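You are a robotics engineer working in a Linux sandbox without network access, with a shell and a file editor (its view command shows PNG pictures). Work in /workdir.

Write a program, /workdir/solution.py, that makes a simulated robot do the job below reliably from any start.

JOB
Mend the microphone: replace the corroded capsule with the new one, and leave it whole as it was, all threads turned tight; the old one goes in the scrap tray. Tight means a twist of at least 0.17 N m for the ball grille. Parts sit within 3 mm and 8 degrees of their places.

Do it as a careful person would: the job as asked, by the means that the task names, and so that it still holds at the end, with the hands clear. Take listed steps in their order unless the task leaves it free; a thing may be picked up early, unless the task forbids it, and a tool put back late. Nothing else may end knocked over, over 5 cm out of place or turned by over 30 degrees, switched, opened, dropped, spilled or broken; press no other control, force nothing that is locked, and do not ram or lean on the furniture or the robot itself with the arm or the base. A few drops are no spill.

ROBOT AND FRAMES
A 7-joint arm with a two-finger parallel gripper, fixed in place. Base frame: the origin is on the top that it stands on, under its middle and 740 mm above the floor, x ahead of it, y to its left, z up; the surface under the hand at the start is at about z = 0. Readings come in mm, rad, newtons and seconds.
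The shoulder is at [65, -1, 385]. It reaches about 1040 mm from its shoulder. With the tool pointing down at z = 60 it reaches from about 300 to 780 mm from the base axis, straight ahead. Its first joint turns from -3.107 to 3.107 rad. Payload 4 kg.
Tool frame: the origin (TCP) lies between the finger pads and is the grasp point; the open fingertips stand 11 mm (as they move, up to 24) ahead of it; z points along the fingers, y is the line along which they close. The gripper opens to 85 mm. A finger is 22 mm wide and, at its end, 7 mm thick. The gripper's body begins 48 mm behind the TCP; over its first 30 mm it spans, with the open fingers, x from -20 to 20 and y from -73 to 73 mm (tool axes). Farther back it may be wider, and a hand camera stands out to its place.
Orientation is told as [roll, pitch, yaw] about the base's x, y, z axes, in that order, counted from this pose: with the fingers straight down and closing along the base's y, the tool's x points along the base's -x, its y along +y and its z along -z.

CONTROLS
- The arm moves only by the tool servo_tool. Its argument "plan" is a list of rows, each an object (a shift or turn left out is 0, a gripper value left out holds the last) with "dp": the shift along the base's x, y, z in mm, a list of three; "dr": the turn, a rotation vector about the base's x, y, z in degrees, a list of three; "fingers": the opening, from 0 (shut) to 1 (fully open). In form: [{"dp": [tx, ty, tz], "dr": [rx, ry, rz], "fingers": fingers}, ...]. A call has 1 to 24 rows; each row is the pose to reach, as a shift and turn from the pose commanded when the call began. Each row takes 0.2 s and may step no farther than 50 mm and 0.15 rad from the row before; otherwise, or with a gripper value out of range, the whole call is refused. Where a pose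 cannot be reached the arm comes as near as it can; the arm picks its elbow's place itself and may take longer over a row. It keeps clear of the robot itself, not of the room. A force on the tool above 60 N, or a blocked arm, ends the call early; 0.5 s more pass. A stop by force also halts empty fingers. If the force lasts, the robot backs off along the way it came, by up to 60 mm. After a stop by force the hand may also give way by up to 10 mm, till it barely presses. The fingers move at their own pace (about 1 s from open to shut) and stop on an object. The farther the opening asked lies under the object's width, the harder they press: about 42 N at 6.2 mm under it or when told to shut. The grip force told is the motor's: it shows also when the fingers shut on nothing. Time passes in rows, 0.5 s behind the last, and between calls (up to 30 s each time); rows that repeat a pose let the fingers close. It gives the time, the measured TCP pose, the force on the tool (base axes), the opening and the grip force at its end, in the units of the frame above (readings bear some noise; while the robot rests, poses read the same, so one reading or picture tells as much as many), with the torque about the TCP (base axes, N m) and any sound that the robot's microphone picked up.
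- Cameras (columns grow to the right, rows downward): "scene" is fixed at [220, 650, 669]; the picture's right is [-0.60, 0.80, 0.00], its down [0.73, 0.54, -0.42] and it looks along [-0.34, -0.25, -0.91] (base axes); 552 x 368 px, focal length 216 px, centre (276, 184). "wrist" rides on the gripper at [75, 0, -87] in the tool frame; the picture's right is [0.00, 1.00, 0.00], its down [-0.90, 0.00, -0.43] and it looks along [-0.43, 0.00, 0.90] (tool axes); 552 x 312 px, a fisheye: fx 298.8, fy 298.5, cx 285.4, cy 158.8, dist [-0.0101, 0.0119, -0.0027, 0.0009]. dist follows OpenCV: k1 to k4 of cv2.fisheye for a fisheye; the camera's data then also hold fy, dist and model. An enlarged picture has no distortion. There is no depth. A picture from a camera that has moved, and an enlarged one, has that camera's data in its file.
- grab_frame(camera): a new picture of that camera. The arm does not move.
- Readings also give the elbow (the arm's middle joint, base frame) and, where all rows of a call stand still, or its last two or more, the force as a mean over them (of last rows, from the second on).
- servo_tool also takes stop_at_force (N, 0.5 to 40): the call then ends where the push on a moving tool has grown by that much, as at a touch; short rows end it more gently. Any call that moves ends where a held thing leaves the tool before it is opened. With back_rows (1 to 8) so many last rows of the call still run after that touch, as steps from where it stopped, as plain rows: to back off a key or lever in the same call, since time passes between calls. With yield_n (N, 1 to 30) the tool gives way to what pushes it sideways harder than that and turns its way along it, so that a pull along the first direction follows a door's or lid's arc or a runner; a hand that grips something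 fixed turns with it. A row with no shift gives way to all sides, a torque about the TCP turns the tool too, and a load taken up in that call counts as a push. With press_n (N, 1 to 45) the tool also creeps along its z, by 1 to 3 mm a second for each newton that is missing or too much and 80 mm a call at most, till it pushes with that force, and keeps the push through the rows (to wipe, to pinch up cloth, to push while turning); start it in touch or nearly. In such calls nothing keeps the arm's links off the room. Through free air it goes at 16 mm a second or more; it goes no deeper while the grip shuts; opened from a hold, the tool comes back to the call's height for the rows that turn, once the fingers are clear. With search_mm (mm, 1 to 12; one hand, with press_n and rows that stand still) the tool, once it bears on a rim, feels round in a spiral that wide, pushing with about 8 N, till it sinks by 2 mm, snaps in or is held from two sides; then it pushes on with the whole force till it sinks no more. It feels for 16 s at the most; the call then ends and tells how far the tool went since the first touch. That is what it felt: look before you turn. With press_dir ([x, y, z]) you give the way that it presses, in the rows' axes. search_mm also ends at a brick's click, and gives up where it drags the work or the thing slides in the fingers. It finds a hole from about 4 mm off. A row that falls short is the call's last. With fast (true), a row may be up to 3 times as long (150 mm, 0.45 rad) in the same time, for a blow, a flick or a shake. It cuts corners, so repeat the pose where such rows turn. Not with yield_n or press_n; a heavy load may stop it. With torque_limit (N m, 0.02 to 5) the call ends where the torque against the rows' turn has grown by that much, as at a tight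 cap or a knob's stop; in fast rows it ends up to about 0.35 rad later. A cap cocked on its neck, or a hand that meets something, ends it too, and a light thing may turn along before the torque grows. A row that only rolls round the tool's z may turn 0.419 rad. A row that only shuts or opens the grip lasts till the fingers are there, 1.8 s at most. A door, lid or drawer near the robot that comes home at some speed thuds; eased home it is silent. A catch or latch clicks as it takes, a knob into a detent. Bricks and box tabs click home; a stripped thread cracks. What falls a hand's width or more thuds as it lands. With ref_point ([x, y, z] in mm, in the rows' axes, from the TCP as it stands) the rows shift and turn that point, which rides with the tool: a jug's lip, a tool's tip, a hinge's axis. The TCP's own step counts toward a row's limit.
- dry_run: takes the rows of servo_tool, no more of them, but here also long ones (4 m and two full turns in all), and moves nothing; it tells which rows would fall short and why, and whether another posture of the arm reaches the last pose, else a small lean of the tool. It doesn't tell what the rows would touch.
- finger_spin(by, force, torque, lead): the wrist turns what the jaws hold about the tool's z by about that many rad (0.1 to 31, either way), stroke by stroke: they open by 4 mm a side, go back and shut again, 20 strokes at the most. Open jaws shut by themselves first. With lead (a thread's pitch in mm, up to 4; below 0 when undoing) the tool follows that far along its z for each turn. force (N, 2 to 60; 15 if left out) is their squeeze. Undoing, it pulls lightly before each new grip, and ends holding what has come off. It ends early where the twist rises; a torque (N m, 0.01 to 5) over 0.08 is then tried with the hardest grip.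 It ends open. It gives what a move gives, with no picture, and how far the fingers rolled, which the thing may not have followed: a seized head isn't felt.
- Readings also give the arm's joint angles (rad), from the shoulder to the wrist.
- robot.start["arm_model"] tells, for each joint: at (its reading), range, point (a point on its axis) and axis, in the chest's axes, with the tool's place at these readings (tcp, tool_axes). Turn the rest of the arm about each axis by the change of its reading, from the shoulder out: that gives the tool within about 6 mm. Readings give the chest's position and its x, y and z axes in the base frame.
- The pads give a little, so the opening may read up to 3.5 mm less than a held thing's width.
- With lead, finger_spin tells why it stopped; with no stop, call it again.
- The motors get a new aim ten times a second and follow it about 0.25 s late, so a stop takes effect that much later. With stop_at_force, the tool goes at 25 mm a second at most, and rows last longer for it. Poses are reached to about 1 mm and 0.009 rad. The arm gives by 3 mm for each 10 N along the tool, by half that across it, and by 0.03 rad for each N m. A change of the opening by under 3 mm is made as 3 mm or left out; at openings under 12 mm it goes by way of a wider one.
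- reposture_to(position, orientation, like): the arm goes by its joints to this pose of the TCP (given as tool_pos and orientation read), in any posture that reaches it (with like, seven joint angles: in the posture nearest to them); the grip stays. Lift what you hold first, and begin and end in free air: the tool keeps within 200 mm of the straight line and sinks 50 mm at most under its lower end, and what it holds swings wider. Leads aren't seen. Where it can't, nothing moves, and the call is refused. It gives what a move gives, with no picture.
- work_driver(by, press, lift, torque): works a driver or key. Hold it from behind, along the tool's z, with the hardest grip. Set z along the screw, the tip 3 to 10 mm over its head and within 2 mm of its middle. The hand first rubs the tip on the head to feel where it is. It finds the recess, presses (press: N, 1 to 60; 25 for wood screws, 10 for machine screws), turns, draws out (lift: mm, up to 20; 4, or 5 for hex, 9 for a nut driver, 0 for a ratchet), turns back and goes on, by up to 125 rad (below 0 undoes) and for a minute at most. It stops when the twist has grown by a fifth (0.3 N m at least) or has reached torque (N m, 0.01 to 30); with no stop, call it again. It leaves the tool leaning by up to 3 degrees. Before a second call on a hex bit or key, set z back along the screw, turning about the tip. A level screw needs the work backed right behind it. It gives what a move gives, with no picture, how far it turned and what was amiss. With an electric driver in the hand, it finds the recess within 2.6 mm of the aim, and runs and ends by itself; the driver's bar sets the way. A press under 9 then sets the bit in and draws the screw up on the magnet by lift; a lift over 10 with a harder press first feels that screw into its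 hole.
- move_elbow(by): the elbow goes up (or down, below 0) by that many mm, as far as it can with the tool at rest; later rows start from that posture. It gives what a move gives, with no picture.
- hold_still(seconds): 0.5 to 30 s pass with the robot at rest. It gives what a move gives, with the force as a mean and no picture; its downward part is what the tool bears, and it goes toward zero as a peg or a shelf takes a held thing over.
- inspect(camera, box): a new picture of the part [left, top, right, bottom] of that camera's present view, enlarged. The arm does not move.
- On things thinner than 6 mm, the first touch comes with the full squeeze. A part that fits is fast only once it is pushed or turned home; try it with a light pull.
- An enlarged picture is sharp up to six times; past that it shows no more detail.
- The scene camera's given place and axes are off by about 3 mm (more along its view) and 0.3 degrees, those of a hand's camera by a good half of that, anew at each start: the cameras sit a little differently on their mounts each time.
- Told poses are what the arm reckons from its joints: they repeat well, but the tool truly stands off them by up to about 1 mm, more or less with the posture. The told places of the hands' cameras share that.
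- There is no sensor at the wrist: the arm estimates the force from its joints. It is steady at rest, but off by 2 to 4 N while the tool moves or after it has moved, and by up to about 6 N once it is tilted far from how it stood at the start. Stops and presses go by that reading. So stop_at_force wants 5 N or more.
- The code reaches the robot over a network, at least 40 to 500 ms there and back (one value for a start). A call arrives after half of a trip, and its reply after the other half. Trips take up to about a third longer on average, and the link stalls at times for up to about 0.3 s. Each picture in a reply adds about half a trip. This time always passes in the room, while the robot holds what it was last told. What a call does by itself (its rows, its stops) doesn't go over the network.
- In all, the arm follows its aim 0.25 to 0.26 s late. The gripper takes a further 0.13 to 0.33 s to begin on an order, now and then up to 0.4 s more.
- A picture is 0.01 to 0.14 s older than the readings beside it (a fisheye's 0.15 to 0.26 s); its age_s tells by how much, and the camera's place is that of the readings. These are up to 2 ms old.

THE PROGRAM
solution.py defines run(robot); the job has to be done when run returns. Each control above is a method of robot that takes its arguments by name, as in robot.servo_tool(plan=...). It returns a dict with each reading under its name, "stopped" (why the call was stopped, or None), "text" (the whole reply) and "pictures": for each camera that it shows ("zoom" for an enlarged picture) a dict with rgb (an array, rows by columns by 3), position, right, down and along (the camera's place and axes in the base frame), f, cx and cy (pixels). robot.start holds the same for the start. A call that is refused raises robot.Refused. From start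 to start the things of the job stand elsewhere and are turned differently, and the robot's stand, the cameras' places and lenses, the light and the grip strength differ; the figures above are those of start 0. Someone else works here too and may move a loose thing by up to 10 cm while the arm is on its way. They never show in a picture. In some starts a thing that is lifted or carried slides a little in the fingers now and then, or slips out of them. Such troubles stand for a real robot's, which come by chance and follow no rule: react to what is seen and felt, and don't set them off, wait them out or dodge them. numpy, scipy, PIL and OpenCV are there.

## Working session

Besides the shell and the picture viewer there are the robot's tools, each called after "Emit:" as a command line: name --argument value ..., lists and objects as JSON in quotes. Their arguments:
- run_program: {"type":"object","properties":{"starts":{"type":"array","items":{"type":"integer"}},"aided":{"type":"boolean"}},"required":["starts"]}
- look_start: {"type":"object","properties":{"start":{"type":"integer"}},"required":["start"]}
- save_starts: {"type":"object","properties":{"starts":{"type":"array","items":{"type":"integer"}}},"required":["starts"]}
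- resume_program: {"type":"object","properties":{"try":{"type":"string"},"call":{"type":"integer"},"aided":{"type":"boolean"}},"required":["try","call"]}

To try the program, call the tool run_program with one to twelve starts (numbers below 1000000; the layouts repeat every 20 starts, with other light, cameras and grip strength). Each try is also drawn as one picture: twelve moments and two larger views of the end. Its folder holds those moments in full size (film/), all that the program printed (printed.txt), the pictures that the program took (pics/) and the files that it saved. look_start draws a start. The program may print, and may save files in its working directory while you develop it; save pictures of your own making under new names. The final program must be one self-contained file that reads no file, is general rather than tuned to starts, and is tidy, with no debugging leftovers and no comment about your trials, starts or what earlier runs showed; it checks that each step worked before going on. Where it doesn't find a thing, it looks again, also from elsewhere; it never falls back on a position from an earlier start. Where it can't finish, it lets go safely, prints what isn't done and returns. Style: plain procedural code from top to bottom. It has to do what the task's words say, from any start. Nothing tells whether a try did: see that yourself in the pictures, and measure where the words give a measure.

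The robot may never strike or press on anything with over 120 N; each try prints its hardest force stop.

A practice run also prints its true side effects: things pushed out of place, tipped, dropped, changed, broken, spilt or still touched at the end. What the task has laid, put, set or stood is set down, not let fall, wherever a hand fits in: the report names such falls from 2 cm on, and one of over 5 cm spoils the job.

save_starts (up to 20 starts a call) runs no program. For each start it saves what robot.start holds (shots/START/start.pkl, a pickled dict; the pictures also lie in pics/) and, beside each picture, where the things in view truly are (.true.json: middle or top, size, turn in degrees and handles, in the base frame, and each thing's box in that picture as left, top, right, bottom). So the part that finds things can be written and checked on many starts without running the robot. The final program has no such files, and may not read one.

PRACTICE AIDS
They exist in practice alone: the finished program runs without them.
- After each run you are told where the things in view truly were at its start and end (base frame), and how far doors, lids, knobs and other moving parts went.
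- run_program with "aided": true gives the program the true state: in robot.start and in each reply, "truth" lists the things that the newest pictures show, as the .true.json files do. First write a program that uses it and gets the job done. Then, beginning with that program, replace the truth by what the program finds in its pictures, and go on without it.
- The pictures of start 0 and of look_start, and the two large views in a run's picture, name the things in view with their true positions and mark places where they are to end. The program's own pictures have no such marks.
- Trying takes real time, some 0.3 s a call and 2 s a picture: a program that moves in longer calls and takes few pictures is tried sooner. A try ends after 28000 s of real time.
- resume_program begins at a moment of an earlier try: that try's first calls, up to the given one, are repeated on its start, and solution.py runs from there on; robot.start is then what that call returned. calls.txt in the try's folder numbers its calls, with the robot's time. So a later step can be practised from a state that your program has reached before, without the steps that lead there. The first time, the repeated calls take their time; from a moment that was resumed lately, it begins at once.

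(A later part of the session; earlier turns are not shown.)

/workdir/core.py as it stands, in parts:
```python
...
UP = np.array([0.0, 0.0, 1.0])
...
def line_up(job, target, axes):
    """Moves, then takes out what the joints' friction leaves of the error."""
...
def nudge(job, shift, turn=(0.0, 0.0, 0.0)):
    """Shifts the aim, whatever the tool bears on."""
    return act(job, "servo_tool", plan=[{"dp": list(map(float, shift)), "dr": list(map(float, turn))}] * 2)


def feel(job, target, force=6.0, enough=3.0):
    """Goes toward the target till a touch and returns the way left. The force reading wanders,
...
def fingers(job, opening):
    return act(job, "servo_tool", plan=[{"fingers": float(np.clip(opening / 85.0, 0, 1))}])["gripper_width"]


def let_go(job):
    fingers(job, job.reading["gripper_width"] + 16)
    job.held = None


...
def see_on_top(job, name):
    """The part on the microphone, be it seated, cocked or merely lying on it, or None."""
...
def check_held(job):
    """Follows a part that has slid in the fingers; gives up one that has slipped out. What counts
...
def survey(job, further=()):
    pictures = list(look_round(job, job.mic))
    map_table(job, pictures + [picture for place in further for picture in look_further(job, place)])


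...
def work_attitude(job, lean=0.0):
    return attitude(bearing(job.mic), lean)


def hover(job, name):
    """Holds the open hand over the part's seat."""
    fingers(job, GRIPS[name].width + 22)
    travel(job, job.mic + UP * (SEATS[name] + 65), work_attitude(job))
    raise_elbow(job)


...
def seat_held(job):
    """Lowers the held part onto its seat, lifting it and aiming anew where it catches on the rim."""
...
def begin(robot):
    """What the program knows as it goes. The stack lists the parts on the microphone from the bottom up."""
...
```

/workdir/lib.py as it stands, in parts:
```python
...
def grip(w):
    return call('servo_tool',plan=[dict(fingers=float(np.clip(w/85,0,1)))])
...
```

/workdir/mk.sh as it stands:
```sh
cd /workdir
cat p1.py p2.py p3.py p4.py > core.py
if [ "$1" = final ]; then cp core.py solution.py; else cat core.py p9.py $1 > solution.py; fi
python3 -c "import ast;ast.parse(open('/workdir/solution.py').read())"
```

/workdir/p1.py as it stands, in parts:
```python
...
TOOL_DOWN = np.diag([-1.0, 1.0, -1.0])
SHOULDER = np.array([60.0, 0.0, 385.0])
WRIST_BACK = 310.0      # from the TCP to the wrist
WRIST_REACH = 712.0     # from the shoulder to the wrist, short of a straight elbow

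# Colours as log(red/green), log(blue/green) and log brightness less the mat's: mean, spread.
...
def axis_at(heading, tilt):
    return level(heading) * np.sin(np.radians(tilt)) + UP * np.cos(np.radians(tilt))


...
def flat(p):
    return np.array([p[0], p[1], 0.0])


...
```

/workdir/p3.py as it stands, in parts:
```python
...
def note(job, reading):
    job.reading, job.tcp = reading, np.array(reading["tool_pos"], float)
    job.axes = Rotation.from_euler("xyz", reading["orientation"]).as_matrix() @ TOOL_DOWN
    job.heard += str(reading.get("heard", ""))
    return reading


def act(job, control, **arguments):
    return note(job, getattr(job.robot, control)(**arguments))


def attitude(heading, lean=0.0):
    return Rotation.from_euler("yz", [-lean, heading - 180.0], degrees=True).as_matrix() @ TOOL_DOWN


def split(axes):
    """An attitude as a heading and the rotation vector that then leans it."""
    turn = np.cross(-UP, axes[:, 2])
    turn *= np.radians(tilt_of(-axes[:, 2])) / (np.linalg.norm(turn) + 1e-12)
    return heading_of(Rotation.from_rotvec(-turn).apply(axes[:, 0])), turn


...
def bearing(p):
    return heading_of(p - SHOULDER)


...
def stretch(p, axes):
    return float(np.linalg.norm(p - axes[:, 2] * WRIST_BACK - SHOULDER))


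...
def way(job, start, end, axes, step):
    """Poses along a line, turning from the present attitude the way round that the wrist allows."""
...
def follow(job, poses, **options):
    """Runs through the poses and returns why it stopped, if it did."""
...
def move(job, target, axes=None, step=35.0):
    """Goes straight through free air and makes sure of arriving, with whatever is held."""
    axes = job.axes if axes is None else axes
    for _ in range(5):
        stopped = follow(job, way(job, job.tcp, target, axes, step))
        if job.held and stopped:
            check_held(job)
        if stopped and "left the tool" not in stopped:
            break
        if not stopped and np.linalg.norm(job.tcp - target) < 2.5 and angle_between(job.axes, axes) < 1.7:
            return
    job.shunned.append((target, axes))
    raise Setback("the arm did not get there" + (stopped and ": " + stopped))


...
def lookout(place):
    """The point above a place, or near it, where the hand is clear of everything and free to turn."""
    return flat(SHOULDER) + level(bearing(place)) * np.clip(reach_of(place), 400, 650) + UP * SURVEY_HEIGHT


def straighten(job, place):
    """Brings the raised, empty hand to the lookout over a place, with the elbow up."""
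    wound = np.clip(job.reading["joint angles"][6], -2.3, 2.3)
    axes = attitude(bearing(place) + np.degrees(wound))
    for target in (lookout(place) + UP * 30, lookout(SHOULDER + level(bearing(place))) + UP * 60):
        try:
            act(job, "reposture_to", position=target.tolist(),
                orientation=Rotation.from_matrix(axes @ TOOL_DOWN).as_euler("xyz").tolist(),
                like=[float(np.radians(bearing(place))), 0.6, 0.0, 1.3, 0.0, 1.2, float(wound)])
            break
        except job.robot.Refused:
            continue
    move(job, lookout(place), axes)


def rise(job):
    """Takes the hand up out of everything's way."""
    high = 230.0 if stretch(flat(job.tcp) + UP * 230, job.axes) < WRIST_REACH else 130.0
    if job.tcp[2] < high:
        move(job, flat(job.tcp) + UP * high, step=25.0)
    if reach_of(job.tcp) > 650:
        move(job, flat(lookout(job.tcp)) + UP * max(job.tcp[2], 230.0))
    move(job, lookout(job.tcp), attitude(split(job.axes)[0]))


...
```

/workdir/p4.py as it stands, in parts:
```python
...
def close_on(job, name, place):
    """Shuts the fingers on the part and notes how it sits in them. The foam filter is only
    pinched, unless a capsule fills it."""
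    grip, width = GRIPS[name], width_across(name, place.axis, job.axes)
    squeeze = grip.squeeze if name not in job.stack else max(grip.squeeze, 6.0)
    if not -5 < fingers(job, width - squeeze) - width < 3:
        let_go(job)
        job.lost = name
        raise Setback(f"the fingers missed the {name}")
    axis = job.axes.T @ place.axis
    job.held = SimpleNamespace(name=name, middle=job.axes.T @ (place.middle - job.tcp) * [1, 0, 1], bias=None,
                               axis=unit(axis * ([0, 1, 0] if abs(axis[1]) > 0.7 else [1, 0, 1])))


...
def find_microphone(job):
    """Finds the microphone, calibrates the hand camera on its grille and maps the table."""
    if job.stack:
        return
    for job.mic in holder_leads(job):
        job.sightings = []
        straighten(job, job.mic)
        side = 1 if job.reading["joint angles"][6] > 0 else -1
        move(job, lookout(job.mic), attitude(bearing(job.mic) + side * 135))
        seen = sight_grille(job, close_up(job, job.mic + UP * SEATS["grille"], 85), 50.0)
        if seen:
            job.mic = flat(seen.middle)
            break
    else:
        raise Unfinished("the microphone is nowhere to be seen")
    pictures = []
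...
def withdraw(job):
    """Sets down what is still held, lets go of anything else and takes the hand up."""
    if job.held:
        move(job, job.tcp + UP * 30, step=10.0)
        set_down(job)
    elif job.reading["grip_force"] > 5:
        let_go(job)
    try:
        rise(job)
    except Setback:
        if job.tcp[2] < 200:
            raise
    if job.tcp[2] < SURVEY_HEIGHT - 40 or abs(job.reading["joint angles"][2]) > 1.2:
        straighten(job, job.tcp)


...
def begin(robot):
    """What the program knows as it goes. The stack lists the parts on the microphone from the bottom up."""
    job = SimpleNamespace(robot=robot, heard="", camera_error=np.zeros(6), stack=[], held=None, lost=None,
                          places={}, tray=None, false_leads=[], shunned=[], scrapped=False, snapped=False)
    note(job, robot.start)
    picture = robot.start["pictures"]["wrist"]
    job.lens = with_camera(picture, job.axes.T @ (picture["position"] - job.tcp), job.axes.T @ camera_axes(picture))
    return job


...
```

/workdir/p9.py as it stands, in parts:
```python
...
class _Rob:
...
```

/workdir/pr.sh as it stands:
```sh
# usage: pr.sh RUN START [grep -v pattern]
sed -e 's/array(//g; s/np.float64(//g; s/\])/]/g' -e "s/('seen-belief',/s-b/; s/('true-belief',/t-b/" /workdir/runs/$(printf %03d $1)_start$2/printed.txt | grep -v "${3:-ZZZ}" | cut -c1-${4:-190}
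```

```bash
cd /workdir && python3 - <<'EOF'
s=open('p3.py').read()
old=s[s.index('def straighten(job, place):'):s.index('def rise(job):')]
new='''def reposture(job, angles):
    """Moves by the joints to a posture with the elbow in line and the wrist's last joint as it is."""
    swing, pitch, elbow, wrist = angles
    wound = float(np.clip(job.reading["joint angles"][6], -2.3, 2.3))
    pitches = np.degrees(np.cumsum([pitch, elbow, wrist]))
    target = SHOULDER + sum(length * axis_at(np.degrees(swing), tilt) for length, tilt in zip(LINKS, pitches))
    axes = Rotation.from_euler("ZYZ", [swing, pitch + elbow + wrist, np.pi - wound]).as_matrix()
    act(job, "reposture_to", position=target.tolist(),
        orientation=Rotation.from_matrix(axes @ TOOL_DOWN).as_euler("xyz").tolist(),
        like=[float(swing), pitch, 0.0, elbow, 0.0, wrist, wound])


def straighten(job, place):
    """Brings the raised, empty hand to the lookout over a place, with the elbow up. Where the
    robot's own mast is in the way, the arm stands up and swings over it."""
    swing = np.radians(bearing(place))
    try:
        reposture(job, (swing, *WORKING))
    except job.robot.Refused:
        reposture(job, (job.reading["joint angles"][0], *STANDING))
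        reposture(job, (swing, *STANDING))
        reposture(job, (swing, *WORKING))
    move(job, lookout(place), attitude(split(job.axes)[0]))


'''
s=s.replace(old,new)
s=s.replace("axes[:, 2] * WRIST_BACK","axes[:, 2] * LINKS[2]")
open('p3.py','w').write(s)
s=open('p1.py').read()
s=s.replace('''WRIST_BACK = 310.0      # from the TCP to the wrist
WRIST_REACH = 712.0     # from the shoulder to the wrist, short of a straight elbow
''','''LINKS = (420.8, 314.3, 310.0)   # upper arm, forearm, and from the wrist to the TCP
WRIST_REACH = 712.0             # from the shoulder to the wrist, short of a straight elbow
WORKING = (0.5, 1.32, 1.32)     # shoulder, elbow and wrist angles (rad): the hand down, over the table
STANDING = (0.0, 0.5, 1.2)      # the same with the whole arm raised
''')
open('p1.py','w').write(s)
s=open('p4.py').read()
s=s.replace("        straighten(job, job.tcp)\n","        straighten(job, job.mic)\n")
s=s.replace("    note(job, robot.start)\n","    note(job, robot.start)\n    job.mic = flat(job.tcp)\n")
open('p4.py','w').write(s)
import numpy as np
for q in ((0.5,1.32,1.32),(0.6,1.3,1.2)):
    c=np.cumsum(q);L=np.array((420.8,314.3,310));print((L*np.sin(c)).sum(),385+(L*np.cos(c)).sum())
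EOF
grep -n WRIST_BACK p?.py; sh pr.sh 24 0 | sed -n 1,70p
```

```text
506.826988255887 366.7706001847271
547.9136757191055 320.95941930407685
   #1 t3 reposture_to  |   [96.1, 565.8, 359.8] [-1.6, -0.6, -1.2] 85.0
   calib [100.2 568.7   0. ] [ 0.3 -0.2  1. ] [-0.2 -0.3  0.1] 9
   tray [189.9 817.    0. ]
   cand new capsule [([225.0, 394.0, 12.0], 150, 90)]
#20 t30 take_off [] q [ 1.3  0.9 -0.4  1.1  0.3  1.2  2.2]
   top#24 grille [100.1 569.1 145.7] tilt 0.4 sh 0.97 | true ([100.0, 570.0, 145.0], 0)
   #30 t122 finger_spin  |  -12.758 [100.2, 569.9, 150.8] [-0.5, -0.9, -1.2] 64.0
   #31 t159 finger_spin it has come off its thread and is still held |  -6.283 [100.1, 570.1, 156.6] [0.7, -0.5, -1.7] 51.1
   held#33 grille w 51.1 s-b [ 0.9, -0.6, -0.8], 'turn 0.0') t-b [-0.3, -0.6, -0.8], 'tilt', 0, 0)
#33 t162 set_down [] q [ 1.1  1.  -0.9  1.3  0.8  1.2  2.8]
   spot [-25. 549.   0.] 99 0 6.7
   held#40 grille w 51.1 s-b [ 0.4, -0.6,  0.1], 'turn 0.0') t-b [ 1.9, -0.5, -0.1], 'tilt', 0, 0)
#44 t180 take_off [] q [ 1.6  1.  -0.2  1.4  0.2  0.7 -0.2]
   top#48 filter [100.3 570.  144.2] tilt 0.4 sh 1.00 | true ([100.0, 570.0, 143.0], 0)
   #54 t195 servo_tool stopped in row 5: the held thing left the tool; the commanded pose is now the measured one |   [100.7, 569.0, 187.4] [-0.3, -0.5, -0.6] 27.6
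   held#55 filter w 27.6 s-b [ 0.8, -0.6, 12.4], 'turn -0.0') t-b [ 1.1, -1.2, 12.9], 'tilt', 0, 0)
   #56 t196 servo_tool stopped in row 2: the held thing left the tool; the commanded pose is now the measured one |   [99.9, 570.0, 186.7] [-0.7, -1.3, -0.9] 27.3
   held#57 filter w 27.3 s-b [ 0. , -0.6, -0.4], 'turn 0.0') t-b [ 1. , -0.5, -2. ], 'tilt', 0, 3)
   #58 t198 servo_tool stopped in row 2: the held thing left the tool; the commanded pose is now the measured one |   [102.6, 569.7, 186.8] [-0.3, -0.3, -0.7] 31.1
   held#59 filter w 31.1 s-b [ 0.8, -0.9, -0. ], 'turn 0.0') t-b [ 1.6, -1.7, -0.5], 'tilt', 0, 5)
   held#61 filter w 31.8 s-b [ 0.4, -0.8, -0.9], 'turn -0.0') t-b [ 1.5, -1.2, -2.2], 'tilt', 0, 6)
#61 t200 set_down [] q [ 1.4  0.8 -0.2  1.3  0.2  1.  -0.1]
   spot [230. 564.   0.] 73 0 6.8
   held#68 filter w 31.8 s-b [-0. , -0.7, -0.4], 'turn -0.0') t-b [ 2.3, -1.7, -2.1], 'tilt', 0, 6)
#72 t214 take_off [] q [ 1.2  1.  -0.1  1.3  0.1  0.8 -0.1]
   top#76 old capsule [100.5 569.9 132. ] tilt 0.5 sh 0.97 | true ([100.0, 570.0, 131.0], 0)
   #84 t229 servo_tool  | pop  [100.2, 571.9, 161.0] [0.6, 1.8, 1.8] 24.1
   held#90 old capsule w 23.4 s-b [ 0.3, -0.7,  1.2], 'turn -6.4') t-b [ 0. , -0.5,  1.9], 'tilt', 0, 7)
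#90 t235 put_in_tray [] q [ 1.4  0.9 -0.2  1.3  0.2  1.  -0.1]
   held#97 old capsule w 23.4 s-b [ 0.2, -0.8,  1.3], 'turn -0.0') t-b [ 0.7, -1.1,  2.5], 'tilt', 23, 23)
   rest#103 old capsule [180.5 790.7  16.3] tilt 88.5 sh 1.00 | true ([181.0, 792.0, 16.0], 90)
#103 t249 pick_up ['new capsule'] q [ 1.3  1.1 -0.1  1.1  0.2  0.5 -0.1]
   grip new capsule turn (330, -45, 42.0, 2.5, 4.1) bearing 67
   rest#108 new capsule None | true ([172.0, 421.0, 12.0], 90)
#108 t259 survey [] q [ 1.9  1.1  0.4  1.6  0.4  0.9 -2.4]
   tray [192.4 819.    0. ]
   cand new capsule [([171.0, 420.0, 12.0], 150, 90), ([-39.0, 565.0, 18.0], 0, 0), ([-34.0, 530.0, 18.0], 0, 0)]
   grip new capsule turn (150, 45, 42.0, 2.5, 5.7)) bearing 75
   rest#123 new capsule [172.6 420.3  11.9] tilt 90.0 sh 0.95 | true ([172.0, 421.0, 12.0], 90)
   grip new capsule turn None bearing 75
   grip new capsule any (141, 0, 42.0, 2.5, 2.5)) bearing 75
   rest#127 new capsule [171.6 420.4  11.9] tilt 90.0 sh 0.94 | true ([172.0, 421.0, 12.0], 90)
   held#134 new capsule w 23.4 s-b [ 0.7, -0.7, -0.2], 'turn -0.0') t-b [ 0.6, -0.2,  0.2], 'tilt', 90, 90)
#135 t304 set_down [] q [ 1.   1.  -0.5  1.9  0.9  0.6  0.4]
   spot [201. 460.   0.] -17 0 10.4
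   held#141 new capsule w 23.4 s-b [ 0.7, -0.7, -0.1], 'turn 0.0') t-b [-0.6, -2. ,  0.3], 'tilt', 90, 90)
#145 t320 pick_up ['new capsule'] q [ 1.3  0.9  0.1  1.7 -0.1  0.5 -1.5]
   grip new capsule turn (163, -45, 42.0, 2.5, 4.0)) bearing 73
   rest#151 new capsule [199.3 459.8  11.9] tilt 90.0 sh 0.90 | true ([200.0, 461.0, 12.0], 90)
   held#158 new capsule w 23.4 s-b [ 0.9, -0.4,  0.1], 'turn -0.0') t-b [1.2, 0.8, 0.7], 'tilt', 90, 90)
#159 t340 set_down [] q [ 0.2  1.6 -1.2  1.5  0.7  1.   1.5]
   spot [201. 460.   0.] -17 45 9.2
   held#165 new capsule w 23.4 s-b [ 1. , -0.4,  0. ], 'turn -0.0') t-b [-0.5, -1.5,  0.2], 'tilt', 0, 1)
#169 t356 pick_up ['new capsule'] q [ 0.5  1.2 -0.5  1.5 -0.3  0.9 -0.9]
   grip new capsule straight (73, 0, 42.0, 2.5, 0.8)) bearing 73
   rest#175 new capsule [201.3 460.2  18.5] tilt 0.0 sh 0.94 | true ([201.0, 461.0, 19.0], 0)
   held#181 new capsule w 23.4 s-b [ 1.6, -0.5, -0.4], 'turn -0.0') t-b [ 2.1, -1. , -0.3], 'tilt', 0, 1)
#182 t373 bring_over [] q [ 1.1  0.9 -0.3  1.7  0.5  0.6 -0.4]
   held#186 new capsule w 23.4 s-b [ 1.7, -0.5, -0.4], 'turn -0.0') t-b [ 2. , -0.7, -0.3], 'tilt', 0, 1)
   seated#187 socket [100.4 569.6 124. ] tilt 0.0 sh 1.00 | true None
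   held#189 new capsule w 23.4 s-b [ 1.6, -0.5, -0.4], 'turn -0.0') t-b [ 1.6, -1. , -0.1], 'tilt', 0, 1)
   held#194 new capsule w 23.4 s-b [ 1.7, -0.5, -0.4], 'turn -0.0') t-b [ 1.3, -1. , -0.1], 'tilt', 0, 1)
   sink over 0.9 [100.9 568.4 151.4] [-1.2, -1.4, 2.9]
   top#199 new capsule [100.4 570.5 133. ] tilt 0.5 sh 0.95 | true ([100.0, 570.0, 132.0], 0)
#199 t391 press_capsule [] q [ 1.4  0.8 -0.2  1.3  0.1  1.  -0.1]
   #215 t408 servo_tool  | snap  [100.3, 568.7, 172.6] [-1.2, -3.2, 28.0] 0.0
   top#221 new capsule [100.5 569.8 131.7] tilt 0.5 sh 0.96 | true ([100.0, 570.0, 131.0], 0)
#221 t414 pick_up ['filter'] q [ 1.4  0.8 -0.2  1.3  0.1  1.  -0.1]
   grip filter straight (73, 0, 50.2, 2.5, 0.8)) bearing 73
   rest#226 filter [229.6 563.1  12. ] tilt 0.0 sh 1.00 | true ([229.0, 564.0, 12.0], 0)
```

```bash
cd /workdir && sed -n 40,58p runs/024_start0/calls.txt | cut -c1-200; grep -n "filter" runs/022_start*/printed.txt | grep -i "held\|left" | head -30 | cut -c1-220
```

```text
40 173.1 s inspect
41 175.4 s servo_tool
42 176.9 s servo_tool
43 178.1 s servo_tool
44 179.6 s servo_tool
45 180.7 s servo_tool
46 182.8 s servo_tool
47 184.4 s servo_tool
48 184.5 s inspect
49 185.8 s servo_tool
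50 186.8 s servo_tool
51 187.9 s servo_tool
52 190.1 s servo_tool
53 192.0 s servo_tool
54 194.7 s servo_tool
55 194.8 s inspect
56 196.5 s servo_tool
57 196.6 s inspect
58 198.1 s servo_tool
runs/022_start3/printed.txt:24:   held#51 filter d(tool) [-0.38 -0.81 -0.01] tilt 0.1 true 1 w 32.4
runs/022_start3/printed.txt:27:   held#57 filter d(tool) [-0.94 -1.13  1.39] tilt 0.1 true 1 w 32.1
runs/022_start3/printed.txt:70:   held#178 filter d(tool) [-0.   -0.12 -0.  ] tilt 0.0 true 0 w 30.9
runs/022_start3/printed.txt:73:   held#183 filter d(tool) [-0.4  -0.56 -0.3 ] tilt 0.1 true 0 w 31.2
runs/022_start3/printed.txt:74:   held#185 filter d(tool) [-0.22 -0.51 -0.3 ] tilt 0.1 true 0 w 31.2
runs/022_start3/printed.txt:75:   held#191 filter d(tool) [ 0.14 -1.34 -0.5 ] tilt 0.0 true 0 w 31.5
runs/022_start3/printed.txt:84:   see#211 filter HELD [102.16 569.93 143.  ] tilt 0.0 sh 1.00 col 0.96 | true ([100.0, 570.0, 143.0], 0)
runs/022_start4/printed.txt:24:   held#55 filter d(tool) [-2.48  0.03 -0.2 ] tilt 0.0 true 1 w 32.1
runs/022_start4/printed.txt:27:   held#61 filter d(tool) [-3.34 -0.84  0.41] tilt 0.2 true 1 w 32.1
runs/022_start4/printed.txt:69:   held#181 filter d(tool) [-2.18 -1.14  0.  ] tilt 0.0 true 0 w 28.9
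runs/022_start4/printed.txt:72:   held#187 filter d(tool) [-2.03 -0.76 -0.1 ] tilt 0.2 true 0 w 28.9
runs/022_start4/printed.txt:73:   held#189 filter d(tool) [-1.44 -0.46  0.  ] tilt 0.3 true 0 w 28.9
runs/022_start4/printed.txt:75:   held#195 filter d(tool) [-2.53  0.04 -4.21] tilt 0.3 true 3 w 30.8
runs/022_start4/printed.txt:80:   held#200 filter d(tool) [-2.56  0.2  -0.6 ] tilt 0.3 true 3 w 32.1
runs/022_start4/printed.txt:81:   held#202 filter d(tool) [-2.49 -0.85  0.22] tilt 0.3 true 3 w 32.1
runs/022_start4/printed.txt:82:   held#208 filter d(tool) [-1.97 -1.02 -0.01] tilt 0.4 true 3 w 31.6
runs/022_start4/printed.txt:86:   held#213 filter d(tool) [-2.12 -0.84 -0.28] tilt 0.6 true 2 w 31.6
runs/022_start4/printed.txt:87:   held#215 filter d(tool) [-2.6  -0.06 -0.9 ] tilt 0.2 true 3 w 31.6
runs/022_start4/printed.txt:88:   held#221 filter d(tool) [-2.12 -0.82 -1.09] tilt 0.2 true 2 w 31.6
runs/022_start4/printed.txt:97:   see#241 filter HELD [151.5  571.44 143.  ] tilt 0.0 sh 1.00 col 0.98 | true ([150.0, 570.0, 143.0], 0)
runs/022_start5/printed.txt:24:   held#52 filter d(tool) [-0.57 -0.49  0.3 ] tilt 0.0 true 0 w 31.9
runs/022_start5/printed.txt:27:   held#58 filter d(tool) [ 0.08 -1.34 -0.3 ] tilt 0.2 true 1 w 31.9
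runs/022_start5/printed.txt:72:   held#184 filter d(tool) [ 0.23 -0.66 -0.  ] tilt 0.0 true 0 w 30.7
runs/022_start5/printed.txt:75:   held#189 filter d(tool) [-0.38 -0.21  0.3 ] tilt 0.3 true 0 w 30.7
runs/022_start5/printed.txt:76:   held#191 filter d(tool) [ 0.02 -0.54  0.99] tilt 0.5 true 1 w 30.7
runs/022_start5/printed.txt:77:   held#194 filter d(tool) [ 0.75 -0.91 -0.4 ] tilt 0.2 true 0 w 30.7
runs/022_start5/printed.txt:86:   see#214 filter HELD [151.33 519.71 143.  ] tilt 0.0 sh 0.99 col 0.97 | true ([150.0, 520.0, 143.0], 0)
runs/022_start6/printed.txt:24:   held#48 filter d(tool) [-0.67 -0.36 -0.61] tilt 0.0 true 0 w 32.1
runs/022_start6/printed.txt:27:   held#54 filter d(tool) [-0.55 -0.34 -0.01] tilt 0.3 true 0 w 32.1
runs/022_start6/printed.txt:71:   held#185 filter d(tool) [-0.6  -0.58 -0.  ] tilt 0.0 true 0 w 30.9
```

```bash
cd /workdir && grep -n "squeeze" old/p*.py | head -12; sh pr.sh 24 0 | sed -n 70,130p; cat > m.py <<'EOF'

def run(robot):
    robot = _Rob(robot)
    job = begin_resumed(robot)
    job.mic = np.array([100.2, 569.4, 0]); job.camera_error = np.array([.3,-.2,1.,*np.radians([-.2,-.3,.1])])
    survey(job)
    job.stack = ['socket', 'old capsule', 'filter']
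    for sq in (6.0, 1.7, 2.5, 3.5, 4.5, 6.0, 1.7, 2.5, 3.5, 4.5):
        print('=== squeeze', sq)
        try:
            hover(job, 'filter')
            seen = see_on_top(job, 'filter')
            target = job.mic + UP * (seen.middle[2] + 14)
            line_up(job, target + UP * 30, work_attitude(job)); feel(job, target, 7.0)
            w = fingers(job, 32.2 - sq); print('   width', w, job.reading['grip_force'])
            job.held = SimpleNamespace(name='filter', middle=job.axes.T @ (seen.middle - job.tcp) * [1,0,1], bias=None, axis=-UP)
            check_held(job)
            job.stack.pop()
            for i in range(4):
                r = nudge(job, (0,0,7)); print('     up', r['tool_pos'][2], r['force'], r['gripper_width'], r['grip_force'])
            move(job, job.tcp + UP * 5); check_held(job)
            seat_held(job); let_go(job); job.stack.append('filter')
        except Setback as e:
            print('SETBACK', e)
            if 'filter' not in job.stack: job.stack.append('filter')
            if job.held: let_go(job)
EOF
cat >> p9.py <<'EOF'
def begin_resumed(robot):
    st = dict(robot.start)
    if 'wrist' not in st.get('pictures', {}):
        st = robot.hold_still(seconds=1.0); st['pictures'] = robot.grab_frame(camera='wrist')['pictures']
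    robot.start = st
    return begin(robot)
EOF
sh mk.sh m.py
```

```text
   rest#226 filter [229.6 563.1  12. ] tilt 0.0 sh 1.00 | true ([229.0, 564.0, 12.0], 0)
   held#233 filter w 30.8 s-b [ 1.3, -0.7,  0.3], 'turn 0.0') t-b [ 1.7, -1.3,  0.5], 'tilt', 0, 0)
#234 t430 bring_over [] q [ 1.2  1.1 -0.1  1.3  0.1  0.8 -0.1]
   held#237 filter w 30.8 s-b [ 1.2, -0.6,  0.4], 'turn 0.0') t-b [ 1.1, -1.2,  0.6], 'tilt', 0, 0)
   seated#238 new capsule [100.1 569.3 131. ] tilt 0.0 sh 0.95 | true ([100.0, 570.0, 131.0], 0)
   held#240 filter w 30.8 s-b [ 1.2, -0.6,  0.4], 'turn 0.0') t-b [ 1.6, -0.9,  0.4], 'tilt', 0, 0)
   held#244 filter w 31.8 s-b [ 1.6, -0.6, -0.1], 'turn 0.0') t-b [ 1.2, -0.4,  0.5], 'tilt', 0, 0)
   sink over 0.5 [100.3 568.5 157.5] [-0.3, -1.5, -0.3]
   top#249 filter [100.3 570.6 144.3] tilt 0.2 sh 1.00 | true ([100.0, 571.0, 143.0], 0)
#249 t445 pick_up ['grille'] q [ 1.4  0.8 -0.2  1.3  0.1  1.  -0.1]
   grip grille straight (39, 0, 70.0, 2.5, 1.4)) bearing 99
   rest#254 grille [-24.9 548.8  27. ] tilt 0.0 sh 0.92 | true ([-26.0, 550.0, 27.0], 0)
   held#259 grille w 50.8 s-b [ 1.1, -0.7,  0. ], 'turn 0.0') t-b [ 1.2, -1.3,  0.2], 'tilt', 0, 0)
#260 t462 bring_over [] q [ 1.7  1.   0.   1.4 -0.   0.7 -1. ]
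   #261 t464 servo_tool stopped in row 6: the held thing left the tool; the commanded pose is now the measured one |   [-24.8, 548.5, 173.7] [-0.6, -1.2, 0.0] 25.5
Setback: the grille is no longer in the fingers.
#261 t464 withdraw [] q [ 1.7  0.8  0.   1.4 -0.   0.9 -1. ]
#263 t466 take_stock [] q [ 1.7  0.6  0.   1.2 -0.   1.3 -1. ]
   top#266 grille None | true ([58.0, 353.0, 27.0], 0)
   top#267 filter [100.2 570.3 144.3] tilt 0.3 sh 1.00 | true ([100.0, 571.0, 143.0], 0)
#267 t470 survey [] q [ 1.4  0.8 -0.2  1.3  0.1  1.1 -0.1]
   tray [191.8 818.2   0. ]
   cand grille [([60.0, 354.0, 27.0], 90, 145), ([75.0, 549.0, 27.0], 0, 0), ([125.0, 589.0, 27.0], 0, 0)]
#276 t488 pick_up ['grille'] q [ 1.2  0.8 -0.7  1.1  0.5  1.4  2.1]
   grip grille turn None bearing 90
   grip grille any (90, 20, 70.0, 2.5, 3.2)) bearing 90
   rest#281 grille [ 58.4 352.   27. ] tilt 0.0 sh 0.88 | true ([58.0, 353.0, 27.0], 0)
   grip grille straight None bearing 90
   grip grille any (90, 20, 70.0, 2.5, 3.3)) bearing 90
   rest#287 grille [ 58.  352.2  27. ] tilt 0.0 sh 0.91 | true ([58.0, 353.0, 27.0], 0)
   held#294 grille w 51.1 s-b [ 1.5, -0.7, -0.7], 'turn -0.0') t-b [ 1.8, -1.4, -0.3], 'tilt', 0, 0)
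#295 t536 set_down [] q [ 1.5  0.9 -0.1  1.8  0.1  0.8 -0.1]
   spot [-25. 504.   0.] 100 20 8.0
   held#301 grille w 50.8 s-b [ 1.6, -0.7, -0.7], 'turn 0.0') t-b [ 1.8, -1.4, -0.4], 'tilt', 0, 0)
#305 t548 pick_up ['grille'] q [ 1.7  1.1 -0.2  1.1  0.2  1.2 -0.1]
   grip grille straight (99, 0, 70.0, 2.5, 0.8)) bearing 99
   rest#311 grille [-24.5 505.2  27. ] tilt 0.0 sh 0.87 | true ([-25.0, 506.0, 27.0], 0)
   held#318 grille w 50.8 s-b [ 1.6, -0.5,  0.1], 'turn 0.0') t-b [ 2.7, -0.2,  0.4], 'tilt', 0, 0)
#319 t565 bring_over [] q [ 1.6  1.  -0.2  1.6  0.3  0.6 -0.3]
   held#322 grille w 50.8 s-b [ 1.8, -0.6, -0.1], 'turn 0.0') t-b [ 1.9, -0.7,  0.5], 'tilt', 0, 0)
   seated#323 filter [100.1 569.5 143. ] tilt 0.0 sh 1.00 | true ([100.0, 571.0, 143.0], 0)
   held#325 grille w 50.8 s-b [ 1.8, -0.6, -0. ], 'turn 0.0') t-b [ 2.5, -0.5,  0.5], 'tilt', 0, 0)
   held#331 grille w 50.0 s-b [ 1.3, -0.6,  0.3], 'turn 0.0') t-b [ 1.9, -0.5,  0.6], 'tilt', 0, 0)
   sink over 3.6 [100.4 567.6 150.4] [0.0, -0.1, 2.0]
   top#336 grille [100.1 569.3 148.4] tilt 0.4 sh 0.96 | true ([100.0, 570.0, 148.0], 0)
   top#339 grille [100.1 569.2 148.8] tilt 0.4 sh 0.96 | true ([100.0, 570.0, 148.0], 0)
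#342 t592 screw_on [] q [ 1.4  0.9 -0.2  1.3  0.2  0.9 -0.2]
   #343 t645 finger_spin  |  10.996 [100.5, 569.7, 149.3] [-0.1, -0.2, -0.3] 73.8
   #344 t690 finger_spin the twist at the wrist rose to the torque asked for |  7.173 [100.2, 569.5, 149.2] [-0.7, -0.6, -0.6] 73.8
   twist 0.57
   top#354 grille [100.  569.2 145.4] tilt 0.3 sh 0.98 | true ([100.0, 570.0, 145.0], 0)
The grille holds a twist of 0.57 N m.
#354 t704 withdraw [] q [ 1.4  0.8 -0.3  1.3  0.2  1.  -0.2]
The microphone is mended.
cpu 71
```

Emit:
resume_program --try "024_start0" --call 44 --aided true

```text
start 0: the program ran to its end; ended at 482 s after 298 calls; force stops 0; side effects: none; picture: runs/030_start0/film.png
truly, at the start (base frame, mm): new capsule middle [223.0, 393.0, 12.0], turned -44.0 degrees; ball grille middle [100.0, 570.0, 145.0], turned -90.0 degrees; scrap tray top [191.0, 823.0, 4.0], turned -87.0 degrees
truly, at the end (base frame, mm): pop filter middle [100.0, 570.0, 143.0], turned -81.0 degrees; new capsule middle [223.0, 393.0, 12.0], turned -44.0 degrees; ball grille middle [-26.0, 550.0, 27.0], turned 108.0 degrees; scrap tray top [191.0, 823.0, 4.0], turned -87.0 degrees; scrap tray middle [191.0, 823.0, 11.0], turned -87.0 degrees; leaflet middle [427.0, 701.0, 133.0], turned -94.0 degrees
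rn 0.0') ('true-belief', array([ 0.4, -0.5,  0.5]), 'tilt', 0, 5)
   sink over 3.5 [100.5 568.2 168.6] [-1.1, -0.3, 4.1]
=== squeeze 3.5
   top#245 filter [100.7 569.6 144.4] tilt 0.3 sh 1.00 | true ([100.0, 570.0, 143.0], 0)
   width 31.8 16.3
   held#252 filter w 31.8 ('seen-belief', array([0.3, 0.1, 0.9]), 'turn 0.0') ('true-belief', array([ 0.5, -0.9,  1.4]), 'tilt', 0, 0)
     up 165.1 [-1.2, 0.1, -1.0] 31.8 15.7
     up 172.2 [-1.4, -0.3, -0.5] 31.8 15.7
     up 179.1 [-0.1, -0.3, -0.9] 31.8 15.7
     up 186.5 [-0.3, 0.1, -1.0] 31.8 16.0
   held#258 filter w 31.8 ('seen-belief', array([ 0. , -0. ,  1.2]), 'turn 0.0') ('true-belief', array([ 0.3, -0.7,  1.2]), 'tilt', 0, 0)
#258 t444 bring_over [] q [ 1.4  0.8 -0.2  1.3  0.2  1.  -0.1]
   held#261 filter w 31.8 ('seen-belief', array([-0.1,  0. ,  1.3]), 'turn 0.0') ('true-belief', array([-0.1, -0.6,  1.6]), 'tilt', 0, 0)
   seated#262 old capsule [100.3 569.3 131. ] tilt 0.0 sh 0.98 | true ([100.0, 570.0, 131.0], 0)
   held#264 filter w 31.8 ('seen-belief', array([0. , 0. , 1.2]), 'turn 0.0') ('true-belief', array([ 0.1, -0.2,  1.2]), 'tilt', 0, 0)
   held#270 filter w 31.8 ('seen-belief', array([0.3, 0. , 0.8]), 'turn 0.0') ('true-belief', array([ 0.4, -0.1,  1.4]), 'tilt', 0, 0)
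   sink over 1.4 [100.1 569.7 158.5] [0.0, -0.7, 1.6]
=== squeeze 4.5
   top#275 filter [100.2 569.9 144.1] tilt 0.3 sh 1.00 | true ([100.0, 570.0, 143.0], 0)
   width 31.5 23.8
   held#279 filter w 31.5 ('seen-belief', array([0.4, 0. , 0.3]), 'turn 0.0') ('true-belief', array([ 0.4, -0. ,  0.9]), 'tilt', 0, 0)
     up 165.3 [0.2, -1.0, -1.3] 31.5 23.1
     up 172.6 [0.1, -0.8, -2.4] 31.5 23.2
     up 179.5 [-1.0, -0.4, -1.5] 31.5 23.4
     up 186.5 [-0.9, -1.1, -1.7] 31.5 23.0
   held#285 filter w 31.5 ('seen-belief', array([ 0.2, -0. ,  0.5]), 'turn 0.0') ('true-belief', array([-0.2, -0.3,  0.9]), 'tilt', 0, 0)
#285 t470 bring_over [] q [ 1.4  0.8 -0.2  1.3  0.2  1.  -0.1]
   held#288 filter w 31.5 ('seen-belief', array([0.2, 0. , 0.5]), 'turn 0.0') ('true-belief', array([ 0.5, -0.1,  0.4]), 'tilt', 0, 0)
   seated#289 old capsule [100.3 569.4 131. ] tilt 0.0 sh 0.99 | true ([100.0, 570.0, 131.0], 0)
   held#291 filter w 31.5 ('seen-belief', array([0.2, 0. , 0.5]), 'turn 0.0') ('true-belief', array([ 0.4, -0.3,  1. ]), 'tilt', 0, 1)
   held#297 filter w 31.5 ('seen-belief', array([ 0.4, -0. ,  0.3]), 'turn 0.0') ('true-belief', array([ 0.6, -0. ,  1.1]), 'tilt', 0, 1)
   sink over 1.1 [ 99.9 568.3 158.7] [-0.8, -1.0, 3.3]
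```

```bash
cd /workdir && sh pr.sh 30 0 "bring_over\|seated#\|top#" 150 | awk '/===/{n=0} {n++; if(n<=8 || /sink|SETB|left/) print}'
```

```text
#2 t181 survey [] q [ 1.6  1.  -0.2  1.4  0.2  0.7 -0.2]
   tray [191.3 817.7   0. ]
=== squeeze 6.0
   width 32.5 36.2
   held#23 filter w 32.5 s-b [0.3, 0.1, 0.9], 'turn 0.0') t-b [ 0.2, -0.7,  1.4], 'tilt', 0, 1)
     up 165.8 [-0.8, -0.3, -1.6] 32.5 15.3
     up 172.4 [-0.1, -1.0, -0.9] 32.5 36.1
     up 179.4 [-1.5, -0.1, -1.1] 32.5 35.8
     up 186.4 [0.3, 0.8, -2.2] 32.5 35.8
   held#29 filter w 32.5 s-b [-0.1,  0. ,  1.2], 'turn 0.0') t-b [ 0. , -0.4,  1.5], 'tilt', 0, 1)
   sink over 1.1 [100.1 569.3 158.1] [-1.2, -1.0, 1.9]
=== squeeze 1.7
   width 32.5 6.8
   held#50 filter w 32.5 s-b [-0.1, -0. ,  0.4], 'turn 0.0') t-b [ 0.2, -0.5,  0.9], 'tilt', 0, 1)
     up 165.1 [0.8, -0.1, -2.5] 32.5 7.0
     up 171.2 [1.2, -0.1, -0.7] 32.5 6.6
     up 178.6 [0.4, 0.3, -1.9] 32.5 6.8
     up 186.3 [-0.4, 0.7, -1.2] 32.5 7.0
   held#56 filter w 32.5 s-b [-0.2, -0. ,  0.7], 'turn 0.0') t-b [-0.1, -0.7,  0.8], 'tilt', 0, 0)
   sink over 1.2 [ 99.9 568.7 158.7] [-0.4, -0.8, 2.1]
=== squeeze 2.5
   width 32.5 11.2
   held#80 filter w 32.5 s-b [ 0.4, -0. ,  0.9], 'turn 0.0') t-b [ 0.6, -0.7,  0.9], 'tilt', 0, 0)
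     up 165.5 [-1.7, -0.7, -1.8] 32.5 11.5
     up 172.4 [-0.8, -0.7, -2.3] 32.5 11.3
     up 179.3 [0.0, 0.2, -1.7] 32.5 11.5
     up 186.6 [0.1, -0.7, -1.5] 32.5 11.5
   held#86 filter w 32.5 s-b [ 0.1, -0. ,  1.1], 'turn 0.0') t-b [ 0.6, -0. ,  1.1], 'tilt', 0, 0)
   sink over 1.0 [100.1 569.7 158.2] [-1.1, -1.5, 3.0]
=== squeeze 3.5
   width 32.5 15.7
   held#107 filter w 32.5 s-b [-0.1, -0. ,  0.9], 'turn 0.0') t-b [-0.1, -0.1,  1.1], 'tilt', 0, 0)
     up 165.2 [-0.5, -0.2, -1.7] 32.5 16.0
     up 171.8 [0.0, -0.8, -1.4] 32.5 15.8
     up 178.2 [-0.8, 1.2, -1.3] 32.5 15.5
     up 185.8 [-0.6, 0.3, -0.5] 32.5 15.8
   held#113 filter w 32.5 s-b [-0.4, -0. ,  1.1], 'turn 0.0') t-b [ 0.2, -0.5,  0.2], 'tilt', 0, 0)
   sink over 1.0 [100.4 569.1 157.6] [-1.1, -0.6, 3.5]
=== squeeze 4.5
   width 32.5 23.7
   held#136 filter w 32.5 s-b [-0.1, -0.1,  0.2], 'turn -0.0') t-b [ 0. , -0.3,  0.8], 'tilt', 0, 0)
     up 164.8 [-1.0, -0.6, 0.1] 32.5 24.3
     up 171.5 [-0.4, -1.0, -1.0] 32.5 23.9
     up 178.5 [-1.0, -2.1, -1.5] 32.5 24.0
     up 186.3 [0.5, -0.8, -0.6] 32.5 23.6
   held#142 filter w 32.5 s-b [-0.6, -0.1,  0.7], 'turn 0.0') t-b [-0.4,  0.2,  0.7], 'tilt', 0, 0)
   sink over 0.5 [100.2 569.4 157.3] [0.0, -1.2, 1.9]
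=== squeeze 6.0
   width 31.8 32.5
   held#164 filter w 31.8 s-b [ 0.1, -0. ,  0.3], 'turn 0.0') t-b [ 0.2, -0.6,  0.7], 'tilt', 0, 0)
     up 165.3 [-0.7, 0.5, 0.3] 31.8 32.3
     up 172.2 [-0.7, -0.8, -0.6] 31.8 32.0
     up 179.2 [0.3, -1.0, -0.5] 31.8 31.9
     up 186.2 [0.2, -1.1, -0.4] 31.8 32.3
   held#170 filter w 31.8 s-b [-0.2,  0. ,  0.5], 'turn 0.0') t-b [ 0.2, -0.8,  0.9], 'tilt', 0, 0)
   sink over 0.9 [100.2 569.2 158. ] [-1.3, -0.9, 2.4]
=== squeeze 1.7
   width 31.8 6.6
   held#194 filter w 31.8 s-b [0.3, 0. , 0.5], 'turn 0.0') t-b [ 0.4, -0.5,  1. ], 'tilt', 0, 0)
     up 165.9 [-0.7, -0.4, -0.7] 31.8 6.2
     up 172.9 [-0.4, -0.7, -0.4] 31.8 6.7
     up 179.5 [-0.7, 0.0, -0.2] 31.8 6.7
     up 186.5 [0.5, -0.6, -1.0] 31.8 6.5
   held#200 filter w 31.8 s-b [0.2, 0. , 0.7], 'turn 0.0') t-b [ 0.4, -0.3,  1.6], 'tilt', 0, 0)
   sink over 1.1 [ 99.7 569.5 158.1] [-0.8, 0.6, 2.4]
=== squeeze 2.5
   width 31.8 12.0
   held#221 filter w 31.8 s-b [-0.1, -0. ,  0.8], 'turn 0.0') t-b [-0.4, -0.1,  1.6], 'tilt', 0, 0)
     up 165.6 [0.0, -1.3, -2.0] 31.8 12.2
     up 172.2 [-0.1, -0.3, -2.4] 30.8 8.7
     up 179.5 [-0.4, -0.9, -1.0] 31.5 10.1
     up 186.4 [0.3, -1.4, -1.2] 31.8 11.6
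   held#227 filter w 31.8 s-b [-0.4,  0. ,  2.3], 'turn 0.0') t-b [-0.5, -0.3,  2.7], 'tilt', 0, 1)
   sink over 3.5 [100.5 568.2 168.6] [-1.1, -0.3, 4.1]
=== squeeze 3.5
   width 31.8 16.3
   held#252 filter w 31.8 s-b [0.3, 0.1, 0.9], 'turn 0.0') t-b [ 0.5, -0.9,  1.4], 'tilt', 0, 0)
     up 165.1 [-1.2, 0.1, -1.0] 31.8 15.7
     up 172.2 [-1.4, -0.3, -0.5] 31.8 15.7
     up 179.1 [-0.1, -0.3, -0.9] 31.8 15.7
     up 186.5 [-0.3, 0.1, -1.0] 31.8 16.0
   held#258 filter w 31.8 s-b [ 0. , -0. ,  1.2], 'turn 0.0') t-b [ 0.3, -0.7,  1.2], 'tilt', 0, 0)
   sink over 1.4 [100.1 569.7 158.5] [0.0, -0.7, 1.6]
=== squeeze 4.5
   width 31.5 23.8
   held#279 filter w 31.5 s-b [0.4, 0. , 0.3], 'turn 0.0') t-b [ 0.4, -0. ,  0.9], 'tilt', 0, 0)
     up 165.3 [0.2, -1.0, -1.3] 31.5 23.1
     up 172.6 [0.1, -0.8, -2.4] 31.5 23.2
     up 179.5 [-1.0, -0.4, -1.5] 31.5 23.4
     up 186.5 [-0.9, -1.1, -1.7] 31.5 23.0
   held#285 filter w 31.5 s-b [ 0.2, -0. ,  0.5], 'turn 0.0') t-b [-0.2, -0.3,  0.9], 'tilt', 0, 0)
   sink over 1.1 [ 99.9 568.3 158.7] [-0.8, -1.0, 3.3]
```

```bash
cd /workdir && python3 - <<'EOF'
s=open('p4.py').read()
s=s.replace("max(grip.squeeze, 6.0)","max(grip.squeeze, 3.0)")
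open('p4.py','w').write(s)
s=open('p3.py').read()
s=s.replace("""    for _ in range(5):
        stopped = follow(job, way(job, job.tcp, target, axes, step))
        if job.held and stopped:
            check_held(job)
        if stopped and "left the tool" not in stopped:
            break
""","""    for _ in range(8 if job.held else 3):
        stopped = follow(job, way(job, job.tcp, target, axes, step))
        if job.held and stopped:
            check_held(job)
        if stopped and "left the tool" not in stopped:
            break
""")
open('p3.py','w').write(s)
EOF
sh mk.sh
```

```text
(no output)
```

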